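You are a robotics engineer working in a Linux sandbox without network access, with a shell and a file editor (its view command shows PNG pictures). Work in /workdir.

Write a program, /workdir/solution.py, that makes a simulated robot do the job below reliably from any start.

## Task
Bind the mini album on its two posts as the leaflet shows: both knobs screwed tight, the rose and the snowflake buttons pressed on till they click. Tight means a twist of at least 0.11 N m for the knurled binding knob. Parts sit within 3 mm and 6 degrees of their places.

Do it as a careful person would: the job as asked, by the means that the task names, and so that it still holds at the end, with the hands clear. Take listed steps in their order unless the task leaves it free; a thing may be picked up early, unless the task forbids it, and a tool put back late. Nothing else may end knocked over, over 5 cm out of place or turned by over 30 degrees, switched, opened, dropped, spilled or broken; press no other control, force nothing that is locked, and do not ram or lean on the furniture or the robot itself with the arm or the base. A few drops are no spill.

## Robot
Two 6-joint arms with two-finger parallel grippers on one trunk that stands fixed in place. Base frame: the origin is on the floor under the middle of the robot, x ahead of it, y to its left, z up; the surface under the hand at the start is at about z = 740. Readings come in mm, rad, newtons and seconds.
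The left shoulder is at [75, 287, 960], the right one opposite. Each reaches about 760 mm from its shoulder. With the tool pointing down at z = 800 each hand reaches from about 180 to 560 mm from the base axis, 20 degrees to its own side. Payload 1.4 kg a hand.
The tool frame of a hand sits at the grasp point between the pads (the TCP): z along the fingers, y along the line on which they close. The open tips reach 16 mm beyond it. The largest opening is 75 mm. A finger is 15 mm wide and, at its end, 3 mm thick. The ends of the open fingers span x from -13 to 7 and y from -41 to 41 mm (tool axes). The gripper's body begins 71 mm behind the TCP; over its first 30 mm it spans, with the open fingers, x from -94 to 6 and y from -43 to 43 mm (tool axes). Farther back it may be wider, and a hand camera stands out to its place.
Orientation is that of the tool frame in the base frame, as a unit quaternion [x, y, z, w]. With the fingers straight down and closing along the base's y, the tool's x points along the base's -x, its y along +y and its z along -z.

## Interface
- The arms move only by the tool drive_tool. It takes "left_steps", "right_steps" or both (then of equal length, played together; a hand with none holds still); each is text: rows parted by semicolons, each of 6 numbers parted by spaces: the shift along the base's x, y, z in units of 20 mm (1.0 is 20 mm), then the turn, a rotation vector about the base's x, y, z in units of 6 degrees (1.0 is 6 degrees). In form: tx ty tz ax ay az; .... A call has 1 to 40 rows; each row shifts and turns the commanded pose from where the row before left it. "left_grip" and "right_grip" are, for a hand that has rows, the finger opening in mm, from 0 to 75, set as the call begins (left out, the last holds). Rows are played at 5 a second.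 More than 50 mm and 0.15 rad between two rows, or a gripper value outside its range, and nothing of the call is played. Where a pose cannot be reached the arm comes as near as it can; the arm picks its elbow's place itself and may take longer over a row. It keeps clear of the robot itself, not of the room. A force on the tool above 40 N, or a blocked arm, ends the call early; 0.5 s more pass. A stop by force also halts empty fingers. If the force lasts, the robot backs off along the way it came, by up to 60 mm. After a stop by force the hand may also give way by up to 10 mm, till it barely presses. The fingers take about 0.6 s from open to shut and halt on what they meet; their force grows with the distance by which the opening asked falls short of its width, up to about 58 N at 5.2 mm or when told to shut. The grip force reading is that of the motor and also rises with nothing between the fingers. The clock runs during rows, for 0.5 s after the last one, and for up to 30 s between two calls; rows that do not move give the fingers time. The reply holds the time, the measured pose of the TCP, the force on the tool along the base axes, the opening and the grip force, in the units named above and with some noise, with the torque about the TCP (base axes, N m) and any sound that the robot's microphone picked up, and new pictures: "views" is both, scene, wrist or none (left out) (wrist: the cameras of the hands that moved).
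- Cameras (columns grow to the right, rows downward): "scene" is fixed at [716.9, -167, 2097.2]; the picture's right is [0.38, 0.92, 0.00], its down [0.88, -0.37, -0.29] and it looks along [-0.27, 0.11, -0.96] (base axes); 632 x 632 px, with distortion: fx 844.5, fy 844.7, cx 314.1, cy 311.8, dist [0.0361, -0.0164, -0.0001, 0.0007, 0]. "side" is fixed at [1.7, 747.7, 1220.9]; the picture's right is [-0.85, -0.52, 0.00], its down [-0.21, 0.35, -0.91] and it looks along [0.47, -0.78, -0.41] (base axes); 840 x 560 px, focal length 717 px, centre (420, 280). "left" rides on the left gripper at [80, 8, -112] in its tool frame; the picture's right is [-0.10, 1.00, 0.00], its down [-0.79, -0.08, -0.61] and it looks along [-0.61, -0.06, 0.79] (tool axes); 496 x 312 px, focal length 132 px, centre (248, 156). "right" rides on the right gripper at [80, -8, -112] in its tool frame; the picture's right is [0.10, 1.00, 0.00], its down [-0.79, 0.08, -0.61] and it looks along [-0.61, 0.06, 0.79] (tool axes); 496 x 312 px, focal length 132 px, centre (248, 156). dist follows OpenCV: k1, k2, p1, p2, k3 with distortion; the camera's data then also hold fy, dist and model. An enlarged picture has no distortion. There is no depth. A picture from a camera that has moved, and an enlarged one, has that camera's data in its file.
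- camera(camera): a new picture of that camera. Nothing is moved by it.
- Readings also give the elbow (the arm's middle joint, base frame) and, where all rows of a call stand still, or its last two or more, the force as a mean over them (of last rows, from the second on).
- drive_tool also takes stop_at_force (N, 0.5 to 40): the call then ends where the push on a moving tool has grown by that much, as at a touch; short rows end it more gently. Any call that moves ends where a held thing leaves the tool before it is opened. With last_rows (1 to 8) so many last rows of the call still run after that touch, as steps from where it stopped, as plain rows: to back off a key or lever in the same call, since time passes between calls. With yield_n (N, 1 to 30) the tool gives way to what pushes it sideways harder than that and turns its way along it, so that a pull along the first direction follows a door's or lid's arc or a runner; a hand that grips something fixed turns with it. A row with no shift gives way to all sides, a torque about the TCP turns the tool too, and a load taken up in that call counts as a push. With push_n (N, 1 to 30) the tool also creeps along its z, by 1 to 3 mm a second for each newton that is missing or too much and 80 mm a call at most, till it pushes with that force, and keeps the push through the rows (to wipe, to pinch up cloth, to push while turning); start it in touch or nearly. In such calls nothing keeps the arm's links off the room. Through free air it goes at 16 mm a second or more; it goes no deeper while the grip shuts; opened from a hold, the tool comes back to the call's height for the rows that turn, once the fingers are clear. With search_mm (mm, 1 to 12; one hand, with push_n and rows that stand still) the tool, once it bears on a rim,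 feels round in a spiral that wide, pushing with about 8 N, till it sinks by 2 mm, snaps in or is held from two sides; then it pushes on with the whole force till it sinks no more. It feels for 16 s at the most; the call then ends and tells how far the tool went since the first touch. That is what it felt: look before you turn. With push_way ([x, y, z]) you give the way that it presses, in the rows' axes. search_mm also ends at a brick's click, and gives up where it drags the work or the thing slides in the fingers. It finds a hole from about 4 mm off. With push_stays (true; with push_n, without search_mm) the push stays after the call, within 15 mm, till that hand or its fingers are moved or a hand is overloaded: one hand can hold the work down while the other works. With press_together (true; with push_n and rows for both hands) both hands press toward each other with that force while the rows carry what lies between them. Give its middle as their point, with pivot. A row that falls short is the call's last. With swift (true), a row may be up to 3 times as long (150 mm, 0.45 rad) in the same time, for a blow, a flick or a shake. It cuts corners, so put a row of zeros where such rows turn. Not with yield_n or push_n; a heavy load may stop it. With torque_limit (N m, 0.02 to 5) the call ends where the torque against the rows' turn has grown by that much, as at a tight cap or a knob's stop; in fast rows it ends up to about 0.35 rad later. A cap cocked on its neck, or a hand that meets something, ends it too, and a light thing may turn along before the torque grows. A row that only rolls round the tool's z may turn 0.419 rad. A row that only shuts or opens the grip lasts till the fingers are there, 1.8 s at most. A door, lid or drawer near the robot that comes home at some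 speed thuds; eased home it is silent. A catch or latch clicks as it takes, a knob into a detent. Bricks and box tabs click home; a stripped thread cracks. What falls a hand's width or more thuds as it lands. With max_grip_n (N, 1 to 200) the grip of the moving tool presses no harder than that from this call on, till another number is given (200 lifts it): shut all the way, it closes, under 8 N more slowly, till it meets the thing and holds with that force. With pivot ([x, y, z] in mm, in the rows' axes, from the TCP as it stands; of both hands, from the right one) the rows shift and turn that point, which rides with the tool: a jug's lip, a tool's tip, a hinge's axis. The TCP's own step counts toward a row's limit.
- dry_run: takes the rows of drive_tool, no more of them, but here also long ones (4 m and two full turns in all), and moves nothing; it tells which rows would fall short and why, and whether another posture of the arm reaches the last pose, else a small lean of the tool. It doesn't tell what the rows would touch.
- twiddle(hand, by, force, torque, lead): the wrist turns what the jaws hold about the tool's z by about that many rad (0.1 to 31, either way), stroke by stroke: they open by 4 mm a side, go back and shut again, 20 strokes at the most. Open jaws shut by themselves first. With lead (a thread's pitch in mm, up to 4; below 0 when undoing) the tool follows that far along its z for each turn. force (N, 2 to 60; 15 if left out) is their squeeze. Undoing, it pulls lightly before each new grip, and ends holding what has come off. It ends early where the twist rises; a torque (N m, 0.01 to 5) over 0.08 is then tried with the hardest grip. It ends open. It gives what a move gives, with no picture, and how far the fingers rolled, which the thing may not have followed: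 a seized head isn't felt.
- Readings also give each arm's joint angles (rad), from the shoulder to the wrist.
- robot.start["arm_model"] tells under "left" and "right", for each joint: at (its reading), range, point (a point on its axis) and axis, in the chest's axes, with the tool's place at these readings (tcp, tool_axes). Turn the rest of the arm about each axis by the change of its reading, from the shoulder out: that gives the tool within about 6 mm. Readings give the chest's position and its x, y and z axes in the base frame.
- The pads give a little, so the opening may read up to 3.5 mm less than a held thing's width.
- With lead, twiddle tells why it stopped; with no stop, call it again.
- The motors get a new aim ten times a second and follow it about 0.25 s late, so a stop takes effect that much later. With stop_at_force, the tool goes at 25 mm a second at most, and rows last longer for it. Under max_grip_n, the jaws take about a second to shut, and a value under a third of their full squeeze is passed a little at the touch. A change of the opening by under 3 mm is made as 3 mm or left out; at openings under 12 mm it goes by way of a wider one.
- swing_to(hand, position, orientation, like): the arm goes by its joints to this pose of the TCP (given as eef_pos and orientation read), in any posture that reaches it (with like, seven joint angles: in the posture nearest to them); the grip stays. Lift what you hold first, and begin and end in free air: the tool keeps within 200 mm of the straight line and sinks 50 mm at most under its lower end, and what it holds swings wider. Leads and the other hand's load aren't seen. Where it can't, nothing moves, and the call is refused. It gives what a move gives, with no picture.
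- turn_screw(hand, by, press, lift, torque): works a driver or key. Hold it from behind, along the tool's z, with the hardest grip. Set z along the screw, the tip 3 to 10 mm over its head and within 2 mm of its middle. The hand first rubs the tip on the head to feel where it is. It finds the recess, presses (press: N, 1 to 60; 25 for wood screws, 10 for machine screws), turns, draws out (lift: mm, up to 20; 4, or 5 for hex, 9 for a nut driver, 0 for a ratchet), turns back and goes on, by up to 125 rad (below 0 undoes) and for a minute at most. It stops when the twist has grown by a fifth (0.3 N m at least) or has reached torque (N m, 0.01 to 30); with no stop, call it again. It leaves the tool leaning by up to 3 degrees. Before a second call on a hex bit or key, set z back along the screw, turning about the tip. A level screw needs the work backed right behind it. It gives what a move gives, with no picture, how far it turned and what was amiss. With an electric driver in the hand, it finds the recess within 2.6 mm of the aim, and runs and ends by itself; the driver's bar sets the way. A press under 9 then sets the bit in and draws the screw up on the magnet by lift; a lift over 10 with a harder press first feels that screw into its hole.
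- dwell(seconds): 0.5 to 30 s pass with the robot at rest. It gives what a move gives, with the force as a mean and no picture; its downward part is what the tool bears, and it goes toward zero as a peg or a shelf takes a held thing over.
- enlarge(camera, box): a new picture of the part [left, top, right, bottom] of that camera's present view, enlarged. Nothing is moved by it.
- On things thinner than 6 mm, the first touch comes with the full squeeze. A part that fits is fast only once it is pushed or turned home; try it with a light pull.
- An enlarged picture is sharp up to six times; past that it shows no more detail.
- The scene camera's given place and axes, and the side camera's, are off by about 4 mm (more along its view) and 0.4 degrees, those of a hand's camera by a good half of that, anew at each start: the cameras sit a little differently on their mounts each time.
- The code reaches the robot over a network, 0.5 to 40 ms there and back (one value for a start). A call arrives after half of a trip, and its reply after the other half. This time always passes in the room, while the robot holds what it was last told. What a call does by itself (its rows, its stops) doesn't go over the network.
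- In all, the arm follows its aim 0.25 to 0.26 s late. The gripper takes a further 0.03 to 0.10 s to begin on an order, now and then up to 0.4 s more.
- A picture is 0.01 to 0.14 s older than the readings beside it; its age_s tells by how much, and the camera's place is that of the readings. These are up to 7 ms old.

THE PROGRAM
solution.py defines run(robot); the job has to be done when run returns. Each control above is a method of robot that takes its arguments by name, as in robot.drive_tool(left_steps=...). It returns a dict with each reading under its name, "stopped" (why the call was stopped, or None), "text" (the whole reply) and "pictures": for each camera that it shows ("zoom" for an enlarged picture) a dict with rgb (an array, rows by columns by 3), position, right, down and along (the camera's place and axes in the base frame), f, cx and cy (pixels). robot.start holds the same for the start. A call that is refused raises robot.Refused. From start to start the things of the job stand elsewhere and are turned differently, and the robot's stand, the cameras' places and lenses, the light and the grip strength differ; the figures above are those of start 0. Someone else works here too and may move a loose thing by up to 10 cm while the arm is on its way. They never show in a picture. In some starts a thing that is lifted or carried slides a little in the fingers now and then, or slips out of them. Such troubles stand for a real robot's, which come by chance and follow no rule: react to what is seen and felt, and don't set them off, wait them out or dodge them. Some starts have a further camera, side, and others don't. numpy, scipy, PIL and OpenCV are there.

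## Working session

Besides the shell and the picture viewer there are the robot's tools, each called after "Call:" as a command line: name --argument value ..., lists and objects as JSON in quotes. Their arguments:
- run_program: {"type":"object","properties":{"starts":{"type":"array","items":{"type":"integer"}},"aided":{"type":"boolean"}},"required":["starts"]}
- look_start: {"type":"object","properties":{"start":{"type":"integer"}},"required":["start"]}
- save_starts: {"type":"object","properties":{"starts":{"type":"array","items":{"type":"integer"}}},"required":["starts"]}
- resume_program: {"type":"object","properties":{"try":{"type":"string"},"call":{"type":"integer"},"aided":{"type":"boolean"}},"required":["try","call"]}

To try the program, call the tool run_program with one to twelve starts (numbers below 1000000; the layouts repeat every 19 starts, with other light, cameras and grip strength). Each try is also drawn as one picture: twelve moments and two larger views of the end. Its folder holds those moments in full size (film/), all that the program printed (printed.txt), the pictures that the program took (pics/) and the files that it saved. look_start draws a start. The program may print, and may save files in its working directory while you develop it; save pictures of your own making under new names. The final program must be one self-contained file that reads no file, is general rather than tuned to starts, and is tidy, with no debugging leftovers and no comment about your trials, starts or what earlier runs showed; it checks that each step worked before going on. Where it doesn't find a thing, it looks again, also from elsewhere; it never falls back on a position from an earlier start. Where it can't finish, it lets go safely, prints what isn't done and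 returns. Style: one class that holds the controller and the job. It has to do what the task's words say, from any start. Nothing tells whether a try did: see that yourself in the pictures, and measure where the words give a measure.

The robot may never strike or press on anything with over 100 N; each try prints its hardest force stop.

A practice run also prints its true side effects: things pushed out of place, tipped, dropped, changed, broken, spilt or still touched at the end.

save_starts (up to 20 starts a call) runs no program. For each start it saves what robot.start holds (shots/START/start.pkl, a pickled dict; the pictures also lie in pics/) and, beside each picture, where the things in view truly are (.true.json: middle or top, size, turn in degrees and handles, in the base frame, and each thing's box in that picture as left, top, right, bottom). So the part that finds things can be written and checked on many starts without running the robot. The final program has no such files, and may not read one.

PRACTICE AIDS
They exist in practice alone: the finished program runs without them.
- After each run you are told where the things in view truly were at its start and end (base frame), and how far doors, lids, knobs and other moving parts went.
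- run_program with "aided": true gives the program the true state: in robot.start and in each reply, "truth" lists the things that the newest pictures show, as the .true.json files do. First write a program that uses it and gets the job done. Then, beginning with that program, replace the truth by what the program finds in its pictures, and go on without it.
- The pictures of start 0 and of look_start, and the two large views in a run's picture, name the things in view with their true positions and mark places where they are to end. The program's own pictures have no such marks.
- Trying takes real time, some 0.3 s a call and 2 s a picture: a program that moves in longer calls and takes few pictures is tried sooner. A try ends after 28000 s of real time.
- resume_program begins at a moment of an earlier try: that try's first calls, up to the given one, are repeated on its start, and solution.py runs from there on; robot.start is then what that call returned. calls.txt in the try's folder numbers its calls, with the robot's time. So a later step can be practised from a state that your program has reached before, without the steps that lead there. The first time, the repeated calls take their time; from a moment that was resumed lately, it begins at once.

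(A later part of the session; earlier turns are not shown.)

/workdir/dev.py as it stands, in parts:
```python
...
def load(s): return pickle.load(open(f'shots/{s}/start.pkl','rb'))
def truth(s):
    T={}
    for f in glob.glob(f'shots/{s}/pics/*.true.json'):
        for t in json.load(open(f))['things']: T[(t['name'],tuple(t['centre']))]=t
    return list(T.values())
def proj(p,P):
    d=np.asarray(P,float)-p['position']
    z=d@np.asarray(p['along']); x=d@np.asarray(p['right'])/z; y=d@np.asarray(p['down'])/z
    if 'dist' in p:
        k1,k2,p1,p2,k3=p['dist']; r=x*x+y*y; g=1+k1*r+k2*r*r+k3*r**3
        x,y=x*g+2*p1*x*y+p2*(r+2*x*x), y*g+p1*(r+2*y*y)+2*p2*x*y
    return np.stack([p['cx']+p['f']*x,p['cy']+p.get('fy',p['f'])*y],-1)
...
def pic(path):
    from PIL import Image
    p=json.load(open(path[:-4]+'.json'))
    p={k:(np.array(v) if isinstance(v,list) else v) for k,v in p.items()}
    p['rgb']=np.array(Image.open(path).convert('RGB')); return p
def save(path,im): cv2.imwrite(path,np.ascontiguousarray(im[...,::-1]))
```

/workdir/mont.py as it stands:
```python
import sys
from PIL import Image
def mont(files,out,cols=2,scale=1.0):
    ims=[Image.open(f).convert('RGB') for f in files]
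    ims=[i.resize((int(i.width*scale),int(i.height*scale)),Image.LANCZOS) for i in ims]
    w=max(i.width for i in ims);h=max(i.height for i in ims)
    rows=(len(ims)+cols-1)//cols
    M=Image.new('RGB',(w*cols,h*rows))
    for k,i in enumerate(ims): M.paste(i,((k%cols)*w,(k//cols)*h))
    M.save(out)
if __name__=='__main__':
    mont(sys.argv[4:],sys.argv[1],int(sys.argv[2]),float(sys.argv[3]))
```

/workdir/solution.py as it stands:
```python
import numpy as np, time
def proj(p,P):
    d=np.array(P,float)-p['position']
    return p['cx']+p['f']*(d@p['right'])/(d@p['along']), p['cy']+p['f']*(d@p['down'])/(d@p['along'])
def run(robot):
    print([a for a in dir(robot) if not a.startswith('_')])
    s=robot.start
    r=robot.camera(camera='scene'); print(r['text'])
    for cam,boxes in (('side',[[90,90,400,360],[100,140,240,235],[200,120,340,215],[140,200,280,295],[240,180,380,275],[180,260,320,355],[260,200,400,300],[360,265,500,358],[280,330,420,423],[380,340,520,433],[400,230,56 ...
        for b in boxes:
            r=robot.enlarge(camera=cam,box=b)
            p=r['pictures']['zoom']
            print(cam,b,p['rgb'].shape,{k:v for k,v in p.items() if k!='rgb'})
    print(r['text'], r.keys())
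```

```bash
cd /workdir; cat > tmp/reach.py <<'EOF'
import sys; sys.path.insert(0,'.')
from dev import *; from kin import *
np.set_printoptions(precision=2,suppress=True,linewidth=150)
st=load(0); K={h:Kin(st['arm_model'][h],np.array(st['chest position'])) for h in('left','right')}
D=np.diag([-1.,1,-1]); d=np.radians
JIG={0:(490,-50),1:(540,-100),2:(490,50),3:(440,0),4:(440,0),5:(440,0),6:(440,-100),7:(540,0),8:(440,50),9:(440,50),10:(440,-100),11:(490,-50),12:(440,0),13:(490,50),14:(440,-100),15:(490,50),16:(440,-50),17:(490,50),18:(440,0)}
def aik(h,p,R):
    # analytic, nominal geometry
    sg=1 if h=='left' else -1
    x,z=R[:,0],R[:,2]
    w=p-44.0*x-166.4*z  # J6 point on roll axis
    v=w-np.array([60,300*sg,960.]); a=np.arctan2(v[1],v[0]); r=np.hypot(v[0],v[1])
    er=np.array([np.cos(a),np.sin(a),0]); et=np.array([-np.sin(a),np.cos(a),0])
    zr,zt,zz=z@er,z@et,z[2]
    pit=np.arctan2(zr,-zz); 
    u=np.array([r-20-74*np.sin(pit), v[2]+74*np.cos(pit)])
    L=np.linalg.norm(u)
    ax6=er*np.cos(pit)+np.array([0,0,np.sin(pit)])
    q7=np.arctan2(np.cross(-ax6,x)@(-z),-ax6@x)*sg*-1
    return L,q7,pit
def ok(h,p,R,Lmax=500):
    L,q7,pit=aik(h,p,R); return L<Lmax and abs(q7)<1.95
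def best(h,poses,alphas,Lmax=500):
    out=[]
    for side in (1,-1):
        for b in range(0,40,1):
            f=None
            for al in alphas:
                # lean: al about base x (tool z toward -y*sg), b about base y (tool z toward +x)
                sg=1 if h=='left' else -1
                G=rot([0,-d(b),0])@rot([-d(al)*sg,0,0])@rot([0,0,-side*sg*np.pi/2])@D
                if all(ok(h,np.array(p,float),rot([0,0,d(yaw)])@G,Lmax) for p,yaw in poses): f=al;break
            if f is not None: out.append((b,f,'own' if side==1 else 'far')); break
    return out
if __name__=='__main__':
  k=K['left']; q=np.array([.5,.9,1.2,1.0,1.4,-.8]); p,R=k.fk(q); print(aik('left',p,R))
  for s in range(19):
    jx,jy=JIG[s]; print(s,JIG[s])
    for t in sorted(truth(s),key=lambda t:(t['name'],t['centre'][0])):
        if 'page' in t['name'] or 'cover' in t['name'] or 'spacer' in t['name']:
            c=t['centre']; sp='spacer' in t['name']
            poses=[((c[0],c[1],758),t['yaw']+90),((c[0],c[1],800),t['yaw']+90),((jx+17*sp,jy,760),0),((jx+17*sp,jy,810),0)]
            h='right' if sp else 'left'
            b=best(h,poses,[0,5,-5,10,-10,15,-15,20,25])
            if min(x[0] for x in b+[(99,)])>0: print('    ',t['name'][:6],c[:2],b)
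EOF
python3 tmp/reach.py
```

```text
(np.float64(458.00590280930356), np.float64(0.7998182999923702), np.float64(0.04143404402951219))
0 (490, -50)
     album  [417.0, 122.0] [(2, 25, 'own')]
     green  [322.0, 256.0] [(2, 25, 'own')]
     purple [407.0, 263.0] [(2, 25, 'own')]
     red al [493.0, 270.0] [(2, 25, 'own')]
     teal a [500.0, 128.0] [(2, 25, 'own')]
     white  [328.0, 116.0] [(2, 25, 'own')]
1 (540, -100)
     album  [536.0, 47.0] [(23, 25, 'own')]
     green  [419.0, 201.0] [(23, 25, 'own')]
     purple [504.0, 192.0] [(23, 25, 'own')]
     red al [590.0, 183.0] [(23, 25, 'own')]
     spacer [603.0, -275.0] [(8, 10, 'own'), (8, 0, 'far')]
     spacer [649.0, -275.0] [(18, 10, 'own'), (18, 0, 'far')]
     teal a [619.0, 47.0] [(23, 25, 'own')]
     white  [447.0, 47.0] [(23, 25, 'own')]
2 (490, 50)
     red al [577.0, 363.0] [(2, 5, 'own'), (10, 20, 'far')]
     spacer [375.0, -120.0] [(6, 25, 'own')]
     spacer [421.0, -117.0] [(6, 25, 'own')]
     spacer [467.0, -114.0] [(6, 25, 'own')]
     spacer [513.0, -111.0] [(6, 25, 'own')]
     spacer [559.0, -108.0] [(6, 25, 'own')]
3 (440, 0)
4 (440, 0)
5 (440, 0)
6 (440, -100)
7 (540, 0)
     album  [539.0, 150.0] [(7, 25, 'own'), (30, 25, 'far')]
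     green  [429.0, 288.0] [(7, 25, 'own'), (30, 25, 'far')]
     purple [515.0, 284.0] [(7, 25, 'own'), (30, 25, 'far')]
     red al [601.0, 281.0] [(8, 25, 'own'), (30, 25, 'far')]
     spacer [468.0, -201.0] [(11, 25, 'own'), (25, 25, 'far')]
     spacer [514.0, -196.0] [(11, 25, 'own'), (25, 25, 'far')]
     spacer [559.0, -192.0] [(11, 25, 'own'), (25, 25, 'far')]
     spacer [605.0, -188.0] [(11, 25, 'own'), (25, 25, 'far')]
     spacer [651.0, -183.0] [(20, 20, 'own'), (25, 25, 'far')]
     teal a [621.0, 144.0] [(15, 20, 'own'), (30, 25, 'far')]
     white  [450.0, 156.0] [(7, 25, 'own'), (30, 25, 'far')]
8 (440, 50)
9 (440, 50)
10 (440, -100)
     red al [585.0, 201.0] [(5, 20, 'own')]
11 (490, -50)
     album  [467.0, 100.0] [(2, 25, 'own')]
     green  [336.0, 240.0] [(2, 25, 'own')]
     purple [422.0, 237.0] [(2, 25, 'own')]
     red al [508.0, 234.0] [(2, 25, 'own')]
     teal a [550.0, 94.0] [(2, 25, 'own')]
     white  [378.0, 107.0] [(2, 25, 'own')]
12 (440, 0)
13 (490, 50)
     spacer [415.0, -125.0] [(6, 25, 'own')]
     spacer [461.0, -125.0] [(6, 25, 'own')]
     spacer [507.0, -125.0] [(6, 25, 'own')]
     spacer [553.0, -125.0] [(6, 25, 'own')]
     spacer [599.0, -125.0] [(9, 25, 'own')]
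14 (440, -100)
     red al [646.0, 198.0] [(17, 25, 'own')]
15 (490, 50)
     spacer [417.0, -113.0] [(6, 25, 'own')]
     spacer [463.0, -118.0] [(6, 25, 'own')]
     spacer [508.0, -122.0] [(6, 25, 'own')]
     spacer [554.0, -126.0] [(6, 25, 'own')]
     spacer [600.0, -130.0] [(8, 25, 'own')]
16 (440, -50)
17 (490, 50)
     red al [624.0, 363.0] [(12, -5, 'own'), (22, 20, 'far')]
     spacer [381.0, -117.0] [(6, 25, 'own')]
     spacer [427.0, -119.0] [(6, 25, 'own')]
     spacer [473.0, -120.0] [(6, 25, 'own')]
     spacer [519.0, -121.0] [(6, 25, 'own')]
     spacer [565.0, -123.0] [(6, 25, 'own')]
18 (440, 0)
```

```bash
cd /workdir; cat >> dev.py <<'EOF'
def patch(p,c,yaw,z,hx,hy,res=0.1):
    # rows: local +x up ; cols: local +y left
    a=np.radians(yaw); xs=np.arange(hx,-hx-1e-6,-res); ys=np.arange(hy,-hy-1e-6,-res)
    U,V=np.meshgrid(xs,ys,indexing='ij')
    P=np.stack([c[0]+U*np.cos(a)-V*np.sin(a),c[1]+U*np.sin(a)+V*np.cos(a),np.full_like(U,z)],-1)
    uv=proj(p,P).astype(np.float32)-0.5
    return cv2.remap(p['rgb'],uv[...,0],uv[...,1],cv2.INTER_CUBIC)
def grid(im,res,step=10):
    im=im.copy(); h,w=im.shape[:2]; k=int(round(step/res))
    for r in range(h//2%k,h,k): im[r,::4]=(255,0,0)
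    for c in range(w//2%k,w,k): im[::4,c]=(255,0,0)
    return im
def ray(p,uv):
    d=np.asarray(p['along'])+(uv[0]-p['cx'])/p['f']*np.asarray(p['right'])+(uv[1]-p['cy'])/p['f']*np.asarray(p['down']); return d/np.linalg.norm(d)
def onz(p,uv,z):
    d=ray(p,uv); return p['position']+d*(z-p['position'][2])/d[2]
EOF
python3 - <<'EOF'
from dev import *
np.set_printoptions(precision=2,suppress=True,linewidth=150)
P='runs/002_start0/pics/%03d_zoom.png'
j=pic(P%13)
print('jig corners',[onz(j,uv,752) for uv in [(16,268),(492,75),(620,372),(137,568)]])
print('screws',[onz(j,uv,753) for uv in [(98.5,405),(532,227.5)]])
print('brk',[onz(j,uv,756) for uv in [(80,283),(461,129),(555,346),(173,504)]])
print('tips',[onz(j,uv,797) for uv in [(234,400),(458,307.5)]])
c=pic(P%14)
H=[onz(c,uv,754) for uv in [(839.5-632,374.5),(1086.5-632,264.5)]]
print('holes',H,np.linalg.norm(H[0]-H[1]))
S=[onz(c,uv,759) for uv in [(788.5-632,270),(925.5-632,233.5),(1041.5-632,157.5)]]
m=(H[0]+H[1])/2; ey=(H[1]-H[0])/np.linalg.norm(H[1]-H[0]); ex=np.cross(ey,[0,0,1])
print([( (s-m)@ex,(s-m)@ey) for s in S])
yaw=np.degrees(np.arctan2(ex[1],ex[0])); ctr=m-17*ex
a=grid(patch(c,ctr,yaw,754,35,62,.15),.15)
w=pic(P%18); H=[onz(w,uv,754) for uv in [(1443-1264,965-632),(1669-1264,852-632)]]
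m=(H[0]+H[1])/2; ey=(H[1]-H[0])/np.linalg.norm(H[1]-H[0]); ex=np.cross(ey,[0,0,1]);yaw=np.degrees(np.arctan2(ex[1],ex[0])); ctr=m-17*ex
b=grid(patch(w,ctr,yaw,754,35,62,.15),.15); b2=grid(patch(w,ctr,yaw,758,35,62,.15),.15)
s=pic(P%16); H=[onz(s,uv,756) for uv in [(128.5,909-632),(399.5,913-632)]]; print(np.linalg.norm(H[0]-H[1]))
m=(H[0]+H[1])/2; ey=(H[1]-H[0])/np.linalg.norm(H[1]-H[0]); ex=np.cross(ey,[0,0,1]);yaw=np.degrees(np.arctan2(ex[1],ex[0]))
e=grid(patch(s,m,yaw,756,35,62,.15),.15)
save('tmp/a.png',np.vstack([np.hstack([a,b]),np.hstack([e,b2])]))
H=[onz(j,uv,753) for uv in [(98.5,405),(532,227.5)]];m=(H[0]+H[1])/2; ey=(H[1]-H[0])/np.linalg.norm(H[1]-H[0]); ex=np.cross(ey,[0,0,1]);yaw=np.degrees(np.arctan2(ex[1],ex[0])); print(m,yaw)
save('tmp/b.png',grid(patch(j,m,yaw,754,55,85,.125),.125))
EOF
```

```text
jig corners [array([ 445.09, -134.61,  752.  ]), array([445.32,  24.33, 752.  ]), array([545.5 ,  23.38, 752.  ]), array([ 544.05, -134.78,  752.  ])]
screws [array([ 494.11, -127.07,  753.  ]), array([494.38,  16.4 , 753.  ])]
brk [array([ 457.71, -118.37,  756.  ]), array([458.16,   8.12, 756.  ]), array([531.15,   7.79, 756.  ]), array([ 530.98, -117.65,  756.  ])]
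tips [array([515.3 , -91.06, 797.  ]), array([515.31, -19.42, 797.  ])]
holes [array([444.24,  86.06, 754.  ]), array([441.91, 157.78, 754.  ])] 71.75521361855324
[(np.float64(-29.753340591728268), np.float64(-36.64053131987489)), (np.float64(-23.88160374608935), np.float64(0.19027799958699293)), (np.float64(-29.906654753631212), np.float64(37.00727996805471))]
71.87998005501635
[494.24 -55.34 753.  ] -0.11086885426403262
```

View /workdir/tmp/a.png

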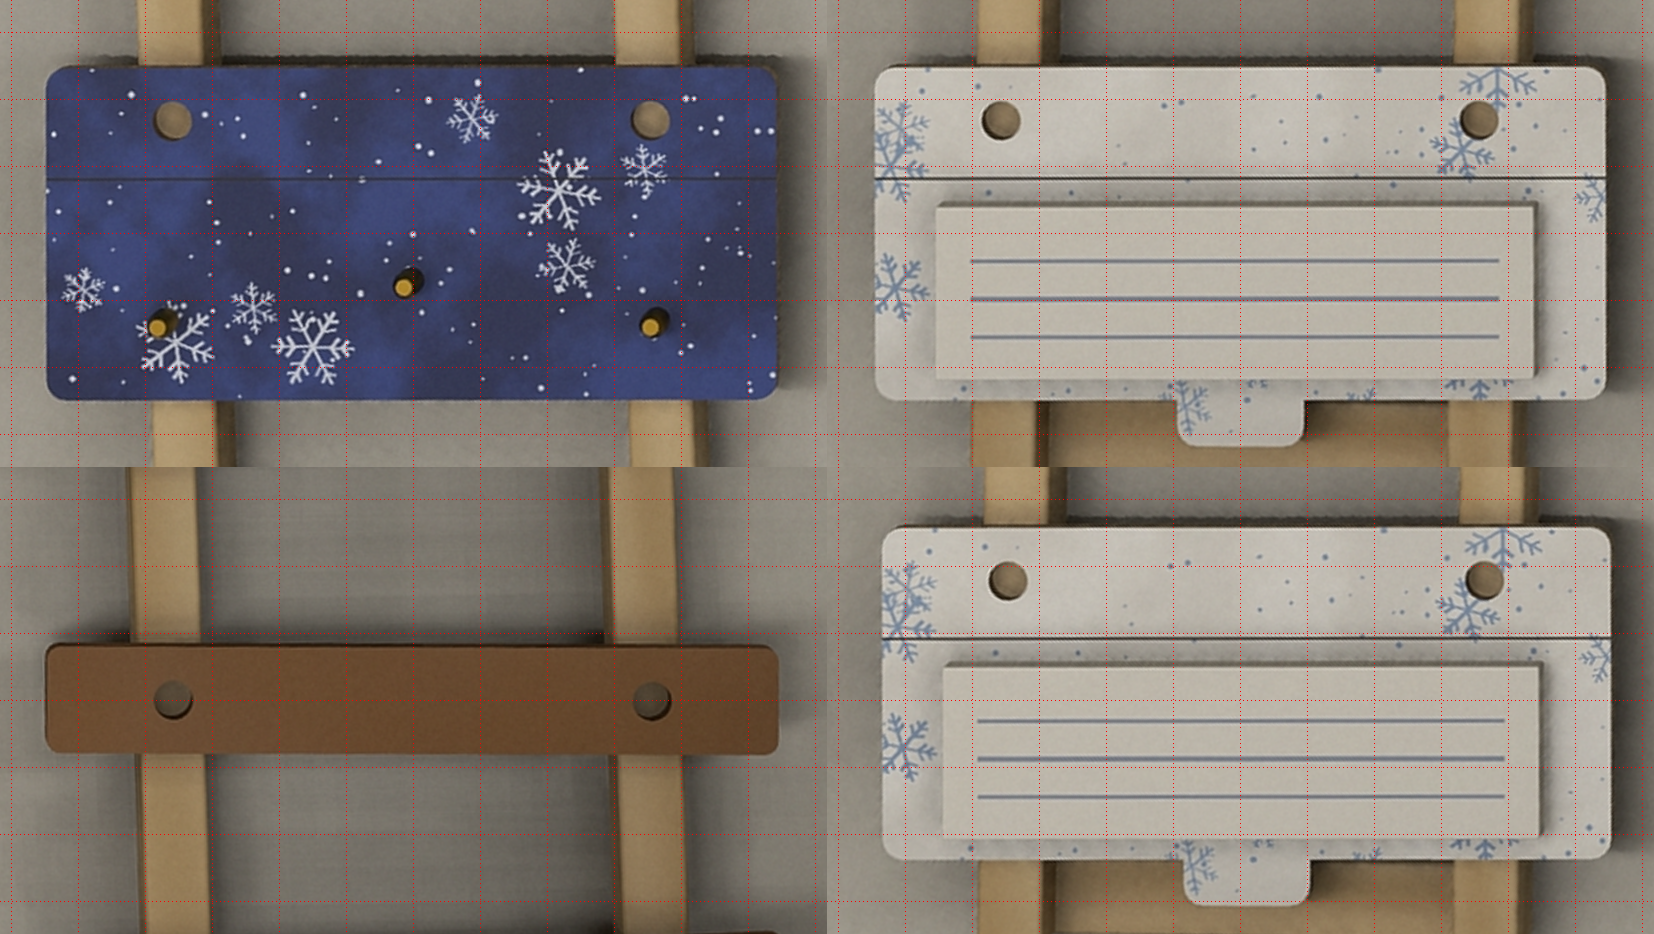

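View /workdir/tmp/b.png

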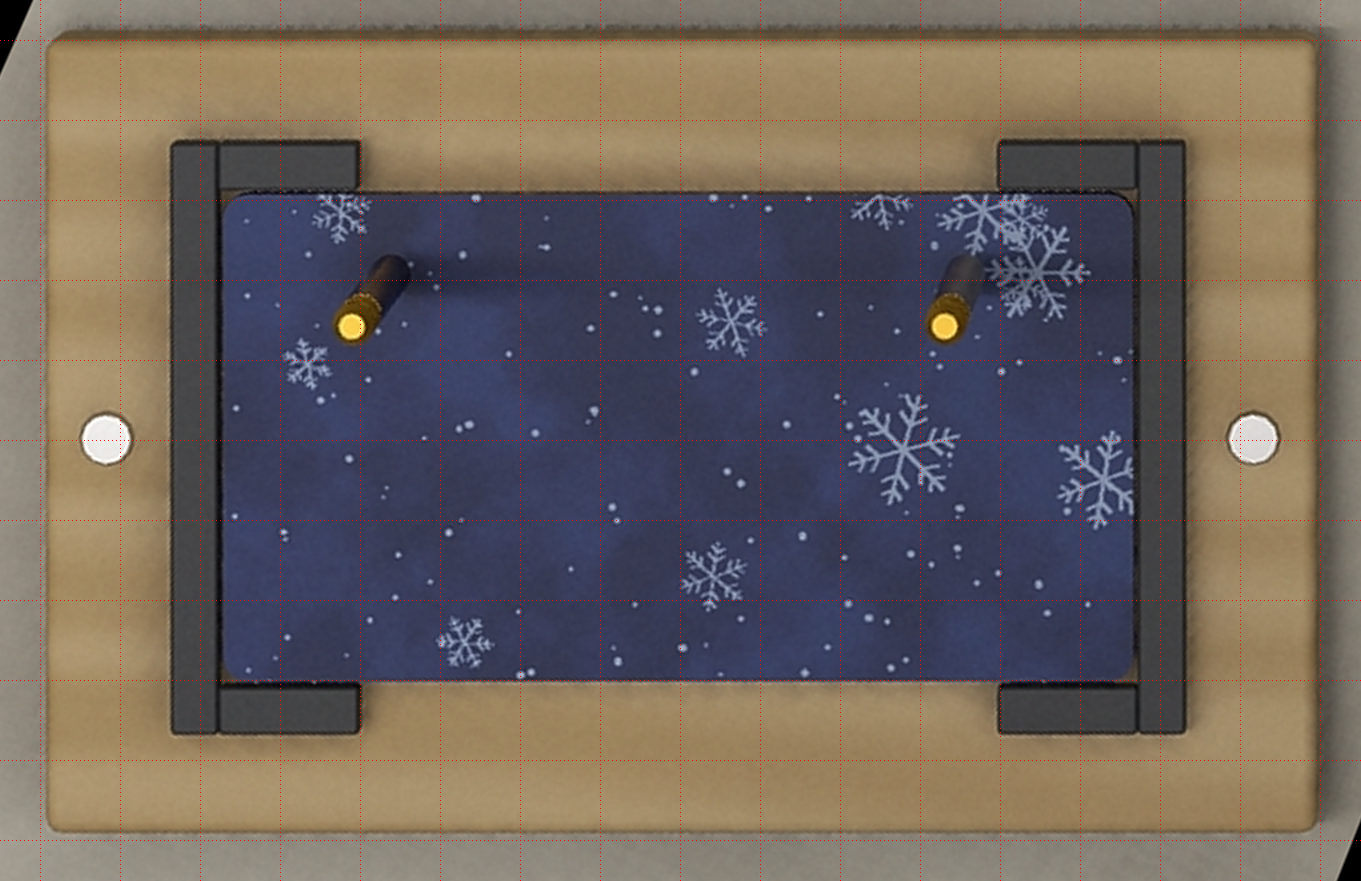

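```bash
cd /workdir
cat > base.py <<'EOF'
import numpy as np, time, os
from scipy.spatial.transform import Rotation as Rot
np.set_printoptions(precision=2,suppress=True,linewidth=170)
def rot(v): return Rot.from_rotvec(v).as_matrix()
def vec(R): return Rot.from_matrix(R).as_rotvec()
D=np.diag([-1.,1,-1]); rad=np.radians
class B:
    def __init__(s,robot):
        s.r=robot; s.last=robot.start
        s.cmd={h:s.pose(h) for h in('left','right')}
    def pose(s,h): return np.array(s.last[h+'_eef_pos']),Rot.from_quat(s.last[h+'_orientation']).as_matrix()
    def go(s,h,p,R,step=30,hold=0,**kw):
        p0,R0=s.cmd[h]; p=np.array(p,float); dp=p-p0; dr=vec(R@R0.T)
        n=int(max(1,np.ceil(np.linalg.norm(dp)/step),np.ceil(np.linalg.norm(dr)/0.12)))
        row=' '.join('%.5f'%v for v in np.r_[dp/20/n,np.degrees(dr)/6/n])
        s.last=s.r.drive_tool(**{h+'_steps':';'.join([row]*n+['0 0 0 0 0 0']*hold)},**kw)
        s.cmd[h]=(p,R); return s.last
    def show(s,h,tag=''):
        p,R=s.pose(h); c,C=s.cmd[h]
        print(tag,'t',s.last['t'],'p',p,'e',p-c,np.degrees(vec(R@C.T)),'F',s.last[h+'_force'],'w',s.last[h+'_width'],s.last[h+'_grasp_force'],s.last['stopped'])
EOF
cat base.py - > solution.py <<'EOF'
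def run(robot):
    print(os.getcwd(), os.listdir('.'), os.path.exists('/workdir/base.py'))
    b=B(robot); h='left'
    b.go('right',[280,-430,960],D); b.show('right')
    R=rot([0,0,-np.pi/2])@D
    p=np.array([417,122,830.])
    r=b.go(h,p,R,views='both'); b.show(h); print(r['text'])
    for i in range(3): b.go(h,p,R); b.show(h,'zero')
    robot.enlarge(camera='left',box=[165,104,331,208])
    robot.enlarge(camera='side',box=[330,260,480,360])
    for ax in range(3):
        for sg,n in((1,6),(-1,10),(1,4)):
            for i in range(n):
                p=p.copy(); p[ax]+=sg*1.0; b.go(h,p,R); b.show(h,f'ax{ax} {sg}')
    b.go(h,p,R,left_grip=0,hold=4,views='wrist'); b.show(h)
    robot.enlarge(camera='left',box=[165,104,331,208])
    robot.enlarge(camera='side',box=[330,260,480,360])
    b.go(h,p,R,left_grip=50,hold=4,views='wrist'); b.show(h)
    robot.enlarge(camera='left',box=[165,104,331,208])
EOF
```

```text
(no output)
```

Call:
run_program --starts '[0]'

```text
start 0: the program ran to its end; ended at 57 s after 72 calls; force stops 0; side effects: none; picture: runs/003_start0/film.png
truly, at the start (base frame, mm): purple album page middle [407.0, 263.0, 755.0], turned -84.0 degrees; spacer strip middle [403.0, -206.0, 754.0], turned -110.0 degrees; teal album page middle [500.0, 128.0, 755.0], turned -89.0 degrees; spacer strip middle [446.0, -223.0, 754.0], turned -113.0 degrees; white album page middle [328.0, 116.0, 755.0], turned -85.0 degrees; spacer strip middle [489.0, -240.0, 754.0], turned -111.0 degrees; red album page middle [493.0, 270.0, 755.0], turned -87.0 degrees; spacer strip middle [532.0, -256.0, 754.0], turned -109.0 degrees; green album page middle [322.0, 256.0, 755.0], turned -83.0 degrees; spacer strip middle [574.0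, -273.0, 754.0], turned -112.0 degrees; album front cover middle [417.0, 122.0, 756.0], turned -88.0 degrees; knurled binding knob middle [327.0, -149.0, 747.0], turned -83.0 degrees; knurled binding knob middle [343.0, -311.0, 747.0], turned -51.0 degrees; paper rose middle [405.0, -123.0, 747.0], turned -93.0 degrees; snowflake button middle [616.0, -42.0, 744.0], turned -57.0 degrees; snowflake button middle [399.0, -69.0, 744.0], turned -17.0 degrees
truly, at the end (base frame, mm): purple album page middle [407.0, 263.0, 755.0], turned -84.0 degrees; spacer strip middle [403.0, -206.0, 754.0], turned -110.0 degrees; teal album page middle [500.0, 128.0, 755.0], turned -89.0 degrees; spacer strip middle [446.0, -223.0, 754.0], turned -113.0 degrees; white album page middle [328.0, 116.0, 755.0], turned -85.0 degrees; spacer strip middle [489.0, -240.0, 754.0], turned -111.0 degrees; red album page middle [493.0, 270.0, 755.0], turned -87.0 degrees; spacer strip middle [532.0, -256.0, 754.0], turned -109.0 degrees; green album page middle [322.0, 256.0, 755.0], turned -83.0 degrees; spacer strip middle [574.0, -273.0, 754.0], turned -112.0 degrees; album front cover middle [417.0, 122.0, 756.0], turned -88.0 degrees; knurled binding knob middle [327.0, -149.0, 747.0], turned -83.0 degrees; knurled binding knob middle [343.0, -311.0, 747.0], turned -51.0 degrees; paper rose middle [405.0, -123.0, 747.0], turned -93.0 degrees; snowflake button middle [616.0, -42.0, 744.0], turned -57.0 degrees; snowflake button middle [399.0, -69.0, 744.0], turned -17.0 degrees
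ne
ax1 1 t 37.7 p [417.2 122.5 828.9] e [ 0.2  0.5 -1.1] [ 0.08 -0.08 -0.16] F [-0.6, 0.7, 0.7] w 75.0 0.0 None
ax2 1 t 38.4 p [417.3 122.7 829. ] e [ 0.3  0.7 -2. ] [ 0.08 -0.08 -0.16] F [-0.9, 0.1, 0.0] w 75.0 0.2 None
ax2 1 t 39.2 p [416.7 123.3 828.8] e [-0.3  1.3 -3.2] [ 0.24  0.08 -0.16] F [-3.0, 1.2, -0.6] w 75.0 0.0 None
ax2 1 t 39.9 p [416.4 123.5 829. ] e [-0.6  1.5 -4. ] [ 0.24  0.08 -0.16] F [-0.8, 0.4, -0.6] w 75.0 0.0 None
ax2 1 t 40.7 p [415.6 123.7 829.3] e [-1.4  1.7 -4.7] [ 0.32  0.16 -0.16] F [-0.8, 0.8, -0.7] w 75.0 0.1 None
ax2 1 t 41.4 p [415.5 123.4 830.2] e [-1.5  1.4 -4.8] [ 0.41  0.41 -0.16] F [-1.7, 0.2, -0.4] w 75.0 0.1 None
ax2 1 t 42.2 p [415.3 123.8 830.4] e [-1.7  1.8 -5.6] [ 0.41  0.41 -0.16] F [0.1, -0.1, -0.6] w 75.0 0.0 None
ax2 -1 t 42.9 p [415.2 123.5 830.3] e [-1.8  1.5 -4.7] [ 0.41  0.41 -0.16] F [-0.2, 0.4, -0.4] w 75.0 0.1 None
ax2 -1 t 43.6 p [415.3 123.7 830.3] e [-1.7  1.7 -3.7] [ 0.41  0.41 -0.16] F [0.9, 0.0, 0.1] w 75.0 0.0 None
ax2 -1 t 44.4 p [415.2 123.5 830.3] e [-1.8  1.5 -2.7] [ 0.41  0.41 -0.16] F [-0.5, 0.4, 0.2] w 75.0 0.1 None
ax2 -1 t 45.1 p [415.3 123.6 830.3] e [-1.7  1.6 -1.7] [ 0.41  0.41 -0.16] F [0.5, 0.1, 0.0] w 75.0 0.1 None
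ax2 -1 t 45.9 p [415.6 123.7 830.2] e [-1.4  1.7 -0.8] [ 0.41  0.41 -0.16] F [-1.3, 0.8, -0.7] w 75.0 0.0 None
ax2 -1 t 46.6 p [415.7 122.9 830.1] e [-1.3  0.9  0.1] [ 0.32  0.32 -0.16] F [0.5, 0.3, 0.1] w 75.0 0.0 None
ax2 -1 t 47.4 p [416.3 123.1 830. ] e [-0.7  1.1  1. ] [ 0.24  0.24 -0.16] F [-0.1, 0.1, 1.1] w 75.0 0.0 None
ax2 -1 t 48.1 p [417.2 122.5 829.8] e [0.2 0.5 1.8] [ 0.08 -0.08 -0.08] F [1.1, -0.4, 0.9] w 75.0 0.0 None
ax2 -1 t 48.9 p [417.8 121.9 829.9] e [ 0.8 -0.1  2.9] [ 0.   -0.16 -0.08] F [0.5, -0.6, 0.1] w 75.0 0.2 None
ax2 -1 t 49.6 p [418.1 122.3 828.9] e [1.1 0.3 2.9] [ 0.   -0.32 -0.16] F [0.9, -1.0, 0.8] w 75.0 0.1 None
ax2 1 t 50.4 p [418.1 122.3 828.9] e [1.1 0.3 1.9] [ 0.   -0.32 -0.16] F [1.2, -1.5, 1.0] w 75.0 0.2 None
ax2 1 t 51.1 p [418.1 122.3 829. ] e [1.1 0.3 1. ] [ 0.   -0.32 -0.16] F [1.4, -0.1, 0.3] w 75.0 0.0 None
ax2 1 t 51.9 p [417.9 122.  829. ] e [0.9 0.  0. ] [ 0.   -0.32 -0.16] F [-0.4, 0.2, -0.4] w 75.0 0.0 None
ax2 1 t 52.6 p [418.1 122.3 829. ] e [ 1.1  0.3 -1. ] [ 0.   -0.32 -0.08] F [1.0, 0.6, 0.8] w 75.0 0.0 None
 t 54.6 p [418.  122.2 828.9] e [ 1.   0.2 -1.1] [ 0.   -0.32 -0.08] F [0.5, -0.8, 1.0] w 0.0 44.9 None
 t 56.7 p [417.9 122.1 828.9] e [ 0.9  0.1 -1.1] [ 0.   -0.32 -0.16] F [0.3, -0.7, -0.3] w 49.9 0.1 None
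```

```bash
cd /workdir; cat runs/003*/printed.txt; ls runs/003*/pics/*.png
```

```text
/workdir/runs/003_start0 ['.link', 'solution.py', 'printed.txt', 'pics'] True
 t 2.2 p [ 277.8 -425.8  959.8] e [-2.2  4.2 -0.2] [ 0.11  0.34 -0.34] F [-2.3, 1.7, -0.6] w 75.0 0.1 None
 t 5.4 p [416.2 119.5 836.9] e [-0.8 -2.5  6.9] [ 0.08 -0.57  0.4 ] F [-1.8, 1.9, 0.6] w 75.0 0.1 None
t: 5.4
left_eef_pos: [416.2, 119.5, 836.9]
left_orientation: [0.705, 0.71, 0.004, 0.003]
left_force: [-1.8, 1.9, 0.6]
left_moment: [0.03, 0.02, -0.01]
left_width: 75.0
left_grasp_force: 0.1
left_joint angles: [0.564, 0.672, 0.0, 1.504, 0.96, 1.576, -1.0]
left_elbow: [215.9, 201.2, 1167.0]
right_eef_pos: [278.4, -426.5, 959.9]
right_orientation: [0.001, 1.0, 0.0, -0.003]
right_force: [-0.8, 0.9, -0.2]
right_moment: [0.01, 0.02, -0.01]
right_width: 75.0
right_grasp_force: 0.1
right_joint angles: [-0.449, 0.082, 0.0, 1.82, 1.246, 1.573, -0.447]
right_elbow: [97.9, -318.1, 1223.1]
left joints allow a turn about the tool's z of: [1.047, -3.142]
chest position: [-0.0, 0.0, 960.1]
chest axes: [[1.0, 0.0, 0.0], [0.0, 1.0, 0.0], [0.0, 0.0, 1.0]]
zero t 6.2 p [416.5 119.3 836.1] e [-0.5 -2.7  6.1] [ 0.08 -0.4   0.4 ] F [-0.2, -0.3, 1.1] w 75.0 0.1 None
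zero t 6.9 p [416.5 119.4 836. ] e [-0.5 -2.6  6. ] [ 0.08 -0.4   0.4 ] F [-0.9, 0.5, 0.6] w 75.0 0.1 None
zero t 7.7 p [416.5 119.4 836. ] e [-0.5 -2.6  6. ] [ 0.08 -0.4   0.4 ] F [-0.5, -0.3, 0.5] w 75.0 0.1 None
ax0 1 t 8.5 p [416.9 120.2 834.5] e [-1.1 -1.8  4.5] [ 0.   -0.16  0.08] F [-0.5, -1.3, 0.3] w 75.0 0.2 None
ax0 1 t 9.3 p [417.5 121.1 834.5] e [-1.5 -0.9  4.5] [ 0.   -0.32 -0.  ] F [-1.2, -0.8, 1.8] w 75.0 0.1 None
ax0 1 t 10.0 p [418.3 121.7 834.4] e [-1.7 -0.3  4.4] [ 0.   -0.16 -0.  ] F [-1.4, -0.6, 0.7] w 75.0 0.0 None
ax0 1 t 10.8 p [418.6 121.7 833.3] e [-2.4 -0.3  3.3] [ 0.08 -0.08 -0.  ] F [-1.9, 1.8, -0.6] w 75.0 0.2 None
ax0 1 t 11.5 p [420.2 122.3 833.1] e [-1.8  0.3  3.1] [ 0.   -0.16 -0.  ] F [-2.5, 1.1, -0.2] w 75.0 0.0 None
ax0 1 t 12.2 p [420.7 122.  833. ] e [-2.3  0.   3. ] [ 0.   -0.16 -0.  ] F [-2.1, 1.3, -0.4] w 75.0 0.1 None
ax0 -1 t 13.0 p [420.7 121.9 833.1] e [-1.3 -0.1  3.1] [ 0.   -0.16 -0.  ] F [-1.6, 1.3, -0.5] w 75.0 0.1 None
ax0 -1 t 13.7 p [420.6 121.9 833.1] e [-0.4 -0.1  3.1] [ 0.   -0.16 -0.  ] F [0.2, -0.4, 0.0] w 75.0 0.0 None
ax0 -1 t 14.5 p [420.6 121.9 833. ] e [ 0.6 -0.1  3. ] [ 0.   -0.32 -0.  ] F [-0.7, 0.0, 0.6] w 75.0 0.1 None
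ax0 -1 t 15.2 p [420.3 121.5 832.8] e [ 1.3 -0.5  2.8] [-0.16 -0.32 -0.  ] F [1.9, 0.5, 0.6] w 75.0 0.1 None
ax0 -1 t 16.0 p [419.1 122.5 831.2] e [1.1 0.5 1.2] [ 0.   -0.16 -0.  ] F [0.5, -1.2, -0.5] w 75.0 0.0 None
ax0 -1 t 16.7 p [418.7 122.4 831.2] e [1.7 0.4 1.2] [ 0.08 -0.08 -0.16] F [1.9, -1.2, 1.0] w 75.0 0.1 None
ax0 -1 t 17.5 p [417.7 123.  830. ] e [1.7 1.  0. ] [ 0.24  0.08 -0.16] F [0.4, -0.8, -0.6] w 75.0 0.0 None
ax0 -1 t 18.2 p [416.  123.2 828.9] e [ 1.   1.2 -1.1] [ 0.32  0.16 -0.16] F [2.7, -1.1, 0.9] w 75.0 0.0 None
ax0 -1 t 19.0 p [414.2 124.  827.3] e [ 0.2  2.  -2.7] [ 0.41  0.57 -0.16] F [2.2, -0.5, 0.0] w 75.0 0.0 None
ax0 -1 t 19.7 p [413.  124.7 826.4] e [ 0.   2.7 -3.6] [ 0.49  0.65 -0.16] F [2.2, -2.1, -0.2] w 75.0 0.0 None
ax0 1 t 20.5 p [413.2 124.7 826.4] e [-0.8  2.7 -3.6] [ 0.41  0.57 -0.16] F [1.3, -0.7, -0.3] w 75.0 0.0 None
ax0 1 t 21.2 p [413.3 124.7 826.4] e [-1.7  2.7 -3.6] [ 0.49  0.65 -0.16] F [0.5, 0.6, -1.1] w 75.0 0.1 None
ax0 1 t 22.0 p [413.8 125.  826.3] e [-2.2  3.  -3.7] [ 0.49  0.65 -0.16] F [-0.8, 1.1, -0.6] w 75.0 0.1 None
ax0 1 t 22.7 p [415.5 124.3 827.2] e [-1.5  2.3 -2.8] [ 0.32  0.32 -0.08] F [-1.2, -1.0, -0.3] w 75.0 0.1 None
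ax1 1 t 23.5 p [415.5 124.2 827.3] e [-1.5  1.2 -2.7] [ 0.32  0.32 -0.08] F [0.0, 0.7, 0.1] w 75.0 0.1 None
ax1 1 t 24.2 p [416.1 125.  827.5] e [-0.9  1.  -2.5] [ 0.32  0.32 -0.  ] F [-0.1, -0.6, -0.5] w 75.0 0.1 None
ax1 1 t 25.0 p [416.1 125.  827.5] e [-0.9  0.  -2.5] [ 0.32  0.32 -0.  ] F [1.0, -2.1, 0.1] w 75.0 0.0 None
ax1 1 t 25.7 p [416.2 125.2 827.6] e [-0.8 -0.8 -2.4] [ 0.32  0.32 -0.  ] F [1.8, -1.6, -0.5] w 75.0 0.0 None
ax1 1 t 26.5 p [416.3 125.8 827.5] e [-0.7 -1.2 -2.5] [ 0.32  0.32 -0.  ] F [0.5, -1.3, -0.3] w 75.0 0.1 None
ax1 1 t 27.2 p [415.4 127.2 826.1] e [-1.6 -0.8 -3.9] [ 0.41  0.41 -0.  ] F [2.1, -1.0, 0.5] w 75.0 0.2 None
ax1 -1 t 28.0 p [415.3 127.1 826.1] e [-1.7  0.1 -3.9] [ 0.41  0.41 -0.  ] F [2.1, -1.0, -0.6] w 75.0 0.0 None
ax1 -1 t 28.7 p [415.1 126.8 826.2] e [-1.9  0.8 -3.8] [ 0.41  0.41 -0.16] F [0.7, -1.2, -0.3] w 75.0 0.0 None
ax1 -1 t 29.5 p [415.2 126.8 826.4] e [-1.8  1.8 -3.6] [ 0.41  0.41 -0.16] F [-0.2, 0.6, -0.4] w 75.0 0.0 None
ax1 -1 t 30.2 p [414.9 126.3 826.4] e [-2.1  2.3 -3.6] [ 0.41  0.41 -0.16] F [0.6, 0.7, -0.9] w 75.0 0.0 None
ax1 -1 t 31.0 p [414.9 125.7 826.5] e [-2.1  2.7 -3.5] [ 0.41  0.41 -0.16] F [0.4, 0.0, -0.7] w 75.0 0.1 None
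ax1 -1 t 31.7 p [414.7 125.3 826.5] e [-2.3  3.3 -3.5] [ 0.41  0.41 -0.16] F [-1.4, -0.5, -0.2] w 75.0 0.0 None
ax1 -1 t 32.5 p [415.9 124.4 827.4] e [-1.1  3.4 -2.6] [ 0.24  0.24 -0.16] F [-1.7, 1.0, -0.9] w 75.0 0.1 None
ax1 -1 t 33.2 p [416.8 123.8 828.1] e [-0.2  3.8 -1.9] [ 0.08  0.08 -0.16] F [-1.2, 0.7, 0.2] w 75.0 0.0 None
ax1 -1 t 34.0 p [417.  122.4 828.8] e [ 0.   3.4 -1.2] [ 0.08 -0.08 -0.16] F [-1.1, 0.9, -1.3] w 75.0 0.0 None
ax1 -1 t 34.7 p [417.1 122.3 828.8] e [ 0.1  4.3 -1.2] [ 0.08 -0.08 -0.16] F [-0.6, 1.6, -0.1] w 75.0 0.1 None
ax1 1 t 35.5 p [417.1 122.2 828.9] e [ 0.1  3.2 -1.1] [ 0.   -0.16 -0.16] F [-1.5, 1.2, -0.4] w 75.0 0.1 None
ax1 1 t 36.2 p [417.2 122.3 828.9] e [ 0.2  2.3 -1.1] [ 0.   -0.16 -0.16] F [-0.5, 0.0, -0.8] w 75.0 0.1 None
ax1 1 t 36.9 p [417.1 122.3 828.9] e [ 0.1  1.3 -1.1] [ 0.   -0.16 -0.16] F [0.2, 0.8, 0.2] w 75.0 0.1 None
ax1 1 t 37.7 p [417.2 122.5 828.9] e [ 0.2  0.5 -1.1] [ 0.08 -0.08 -0.16] F [-0.6, 0.7, 0.7] w 75.0 0.0 None
ax2 1 t 38.4 p [417.3 122.7 829. ] e [ 0.3  0.7 -2. ] [ 0.08 -0.08 -0.16] F [-0.9, 0.1, 0.0] w 75.0 0.2 None
ax2 1 t 39.2 p [416.7 123.3 828.8] e [-0.3  1.3 -3.2] [ 0.24  0.08 -0.16] F [-3.0, 1.2, -0.6] w 75.0 0.0 None
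ax2 1 t 39.9 p [416.4 123.5 829. ] e [-0.6  1.5 -4. ] [ 0.24  0.08 -0.16] F [-0.8, 0.4, -0.6] w 75.0 0.0 None
ax2 1 t 40.7 p [415.6 123.7 829.3] e [-1.4  1.7 -4.7] [ 0.32  0.16 -0.16] F [-0.8, 0.8, -0.7] w 75.0 0.1 None
ax2 1 t 41.4 p [415.5 123.4 830.2] e [-1.5  1.4 -4.8] [ 0.41  0.41 -0.16] F [-1.7, 0.2, -0.4] w 75.0 0.1 None
ax2 1 t 42.2 p [415.3 123.8 830.4] e [-1.7  1.8 -5.6] [ 0.41  0.41 -0.16] F [0.1, -0.1, -0.6] w 75.0 0.0 None
ax2 -1 t 42.9 p [415.2 123.5 830.3] e [-1.8  1.5 -4.7] [ 0.41  0.41 -0.16] F [-0.2, 0.4, -0.4] w 75.0 0.1 None
ax2 -1 t 43.6 p [415.3 123.7 830.3] e [-1.7  1.7 -3.7] [ 0.41  0.41 -0.16] F [0.9, 0.0, 0.1] w 75.0 0.0 None
ax2 -1 t 44.4 p [415.2 123.5 830.3] e [-1.8  1.5 -2.7] [ 0.41  0.41 -0.16] F [-0.5, 0.4, 0.2] w 75.0 0.1 None
ax2 -1 t 45.1 p [415.3 123.6 830.3] e [-1.7  1.6 -1.7] [ 0.41  0.41 -0.16] F [0.5, 0.1, 0.0] w 75.0 0.1 None
ax2 -1 t 45.9 p [415.6 123.7 830.2] e [-1.4  1.7 -0.8] [ 0.41  0.41 -0.16] F [-1.3, 0.8, -0.7] w 75.0 0.0 None
ax2 -1 t 46.6 p [415.7 122.9 830.1] e [-1.3  0.9  0.1] [ 0.32  0.32 -0.16] F [0.5, 0.3, 0.1] w 75.0 0.0 None
ax2 -1 t 47.4 p [416.3 123.1 830. ] e [-0.7  1.1  1. ] [ 0.24  0.24 -0.16] F [-0.1, 0.1, 1.1] w 75.0 0.0 None
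ax2 -1 t 48.1 p [417.2 122.5 829.8] e [0.2 0.5 1.8] [ 0.08 -0.08 -0.08] F [1.1, -0.4, 0.9] w 75.0 0.0 None
ax2 -1 t 48.9 p [417.8 121.9 829.9] e [ 0.8 -0.1  2.9] [ 0.   -0.16 -0.08] F [0.5, -0.6, 0.1] w 75.0 0.2 None
ax2 -1 t 49.6 p [418.1 122.3 828.9] e [1.1 0.3 2.9] [ 0.   -0.32 -0.16] F [0.9, -1.0, 0.8] w 75.0 0.1 None
ax2 1 t 50.4 p [418.1 122.3 828.9] e [1.1 0.3 1.9] [ 0.   -0.32 -0.16] F [1.2, -1.5, 1.0] w 75.0 0.2 None
ax2 1 t 51.1 p [418.1 122.3 829. ] e [1.1 0.3 1. ] [ 0.   -0.32 -0.16] F [1.4, -0.1, 0.3] w 75.0 0.0 None
ax2 1 t 51.9 p [417.9 122.  829. ] e [0.9 0.  0. ] [ 0.   -0.32 -0.16] F [-0.4, 0.2, -0.4] w 75.0 0.0 None
ax2 1 t 52.6 p [418.1 122.3 829. ] e [ 1.1  0.3 -1. ] [ 0.   -0.32 -0.08] F [1.0, 0.6, 0.8] w 75.0 0.0 None
 t 54.6 p [418.  122.2 828.9] e [ 1.   0.2 -1.1] [ 0.   -0.32 -0.08] F [0.5, -0.8, 1.0] w 0.0 44.9 None
 t 56.7 p [417.9 122.1 828.9] e [ 0.9  0.1 -1.1] [ 0.   -0.32 -0.16] F [0.3, -0.7, -0.3] w 49.9 0.1 None
runs/003_start0/pics/000_left.png
runs/003_start0/pics/000_right.png
runs/003_start0/pics/000_scene.png
runs/003_start0/pics/000_side.png
runs/003_start0/pics/002_left.png
runs/003_start0/pics/002_scene.png
runs/003_start0/pics/006_zoom.png
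runs/003_start0/pics/007_zoom.png
runs/003_start0/pics/077_left.png
runs/003_start0/pics/078_zoom.png
runs/003_start0/pics/079_zoom.png
runs/003_start0/pics/080_left.png
runs/003_start0/pics/081_zoom.png
```

```bash
cd /workdir; P=runs/003_start0/pics; python3 mont.py tmp/a.png 2 1.7 $P/002_left.png $P/006_zoom.png $P/078_zoom.png $P/081_zoom.png; python3 mont.py tmp/b.png 2 1 $P/007_zoom.png $P/079_zoom.png
```

```text
(no output)
```

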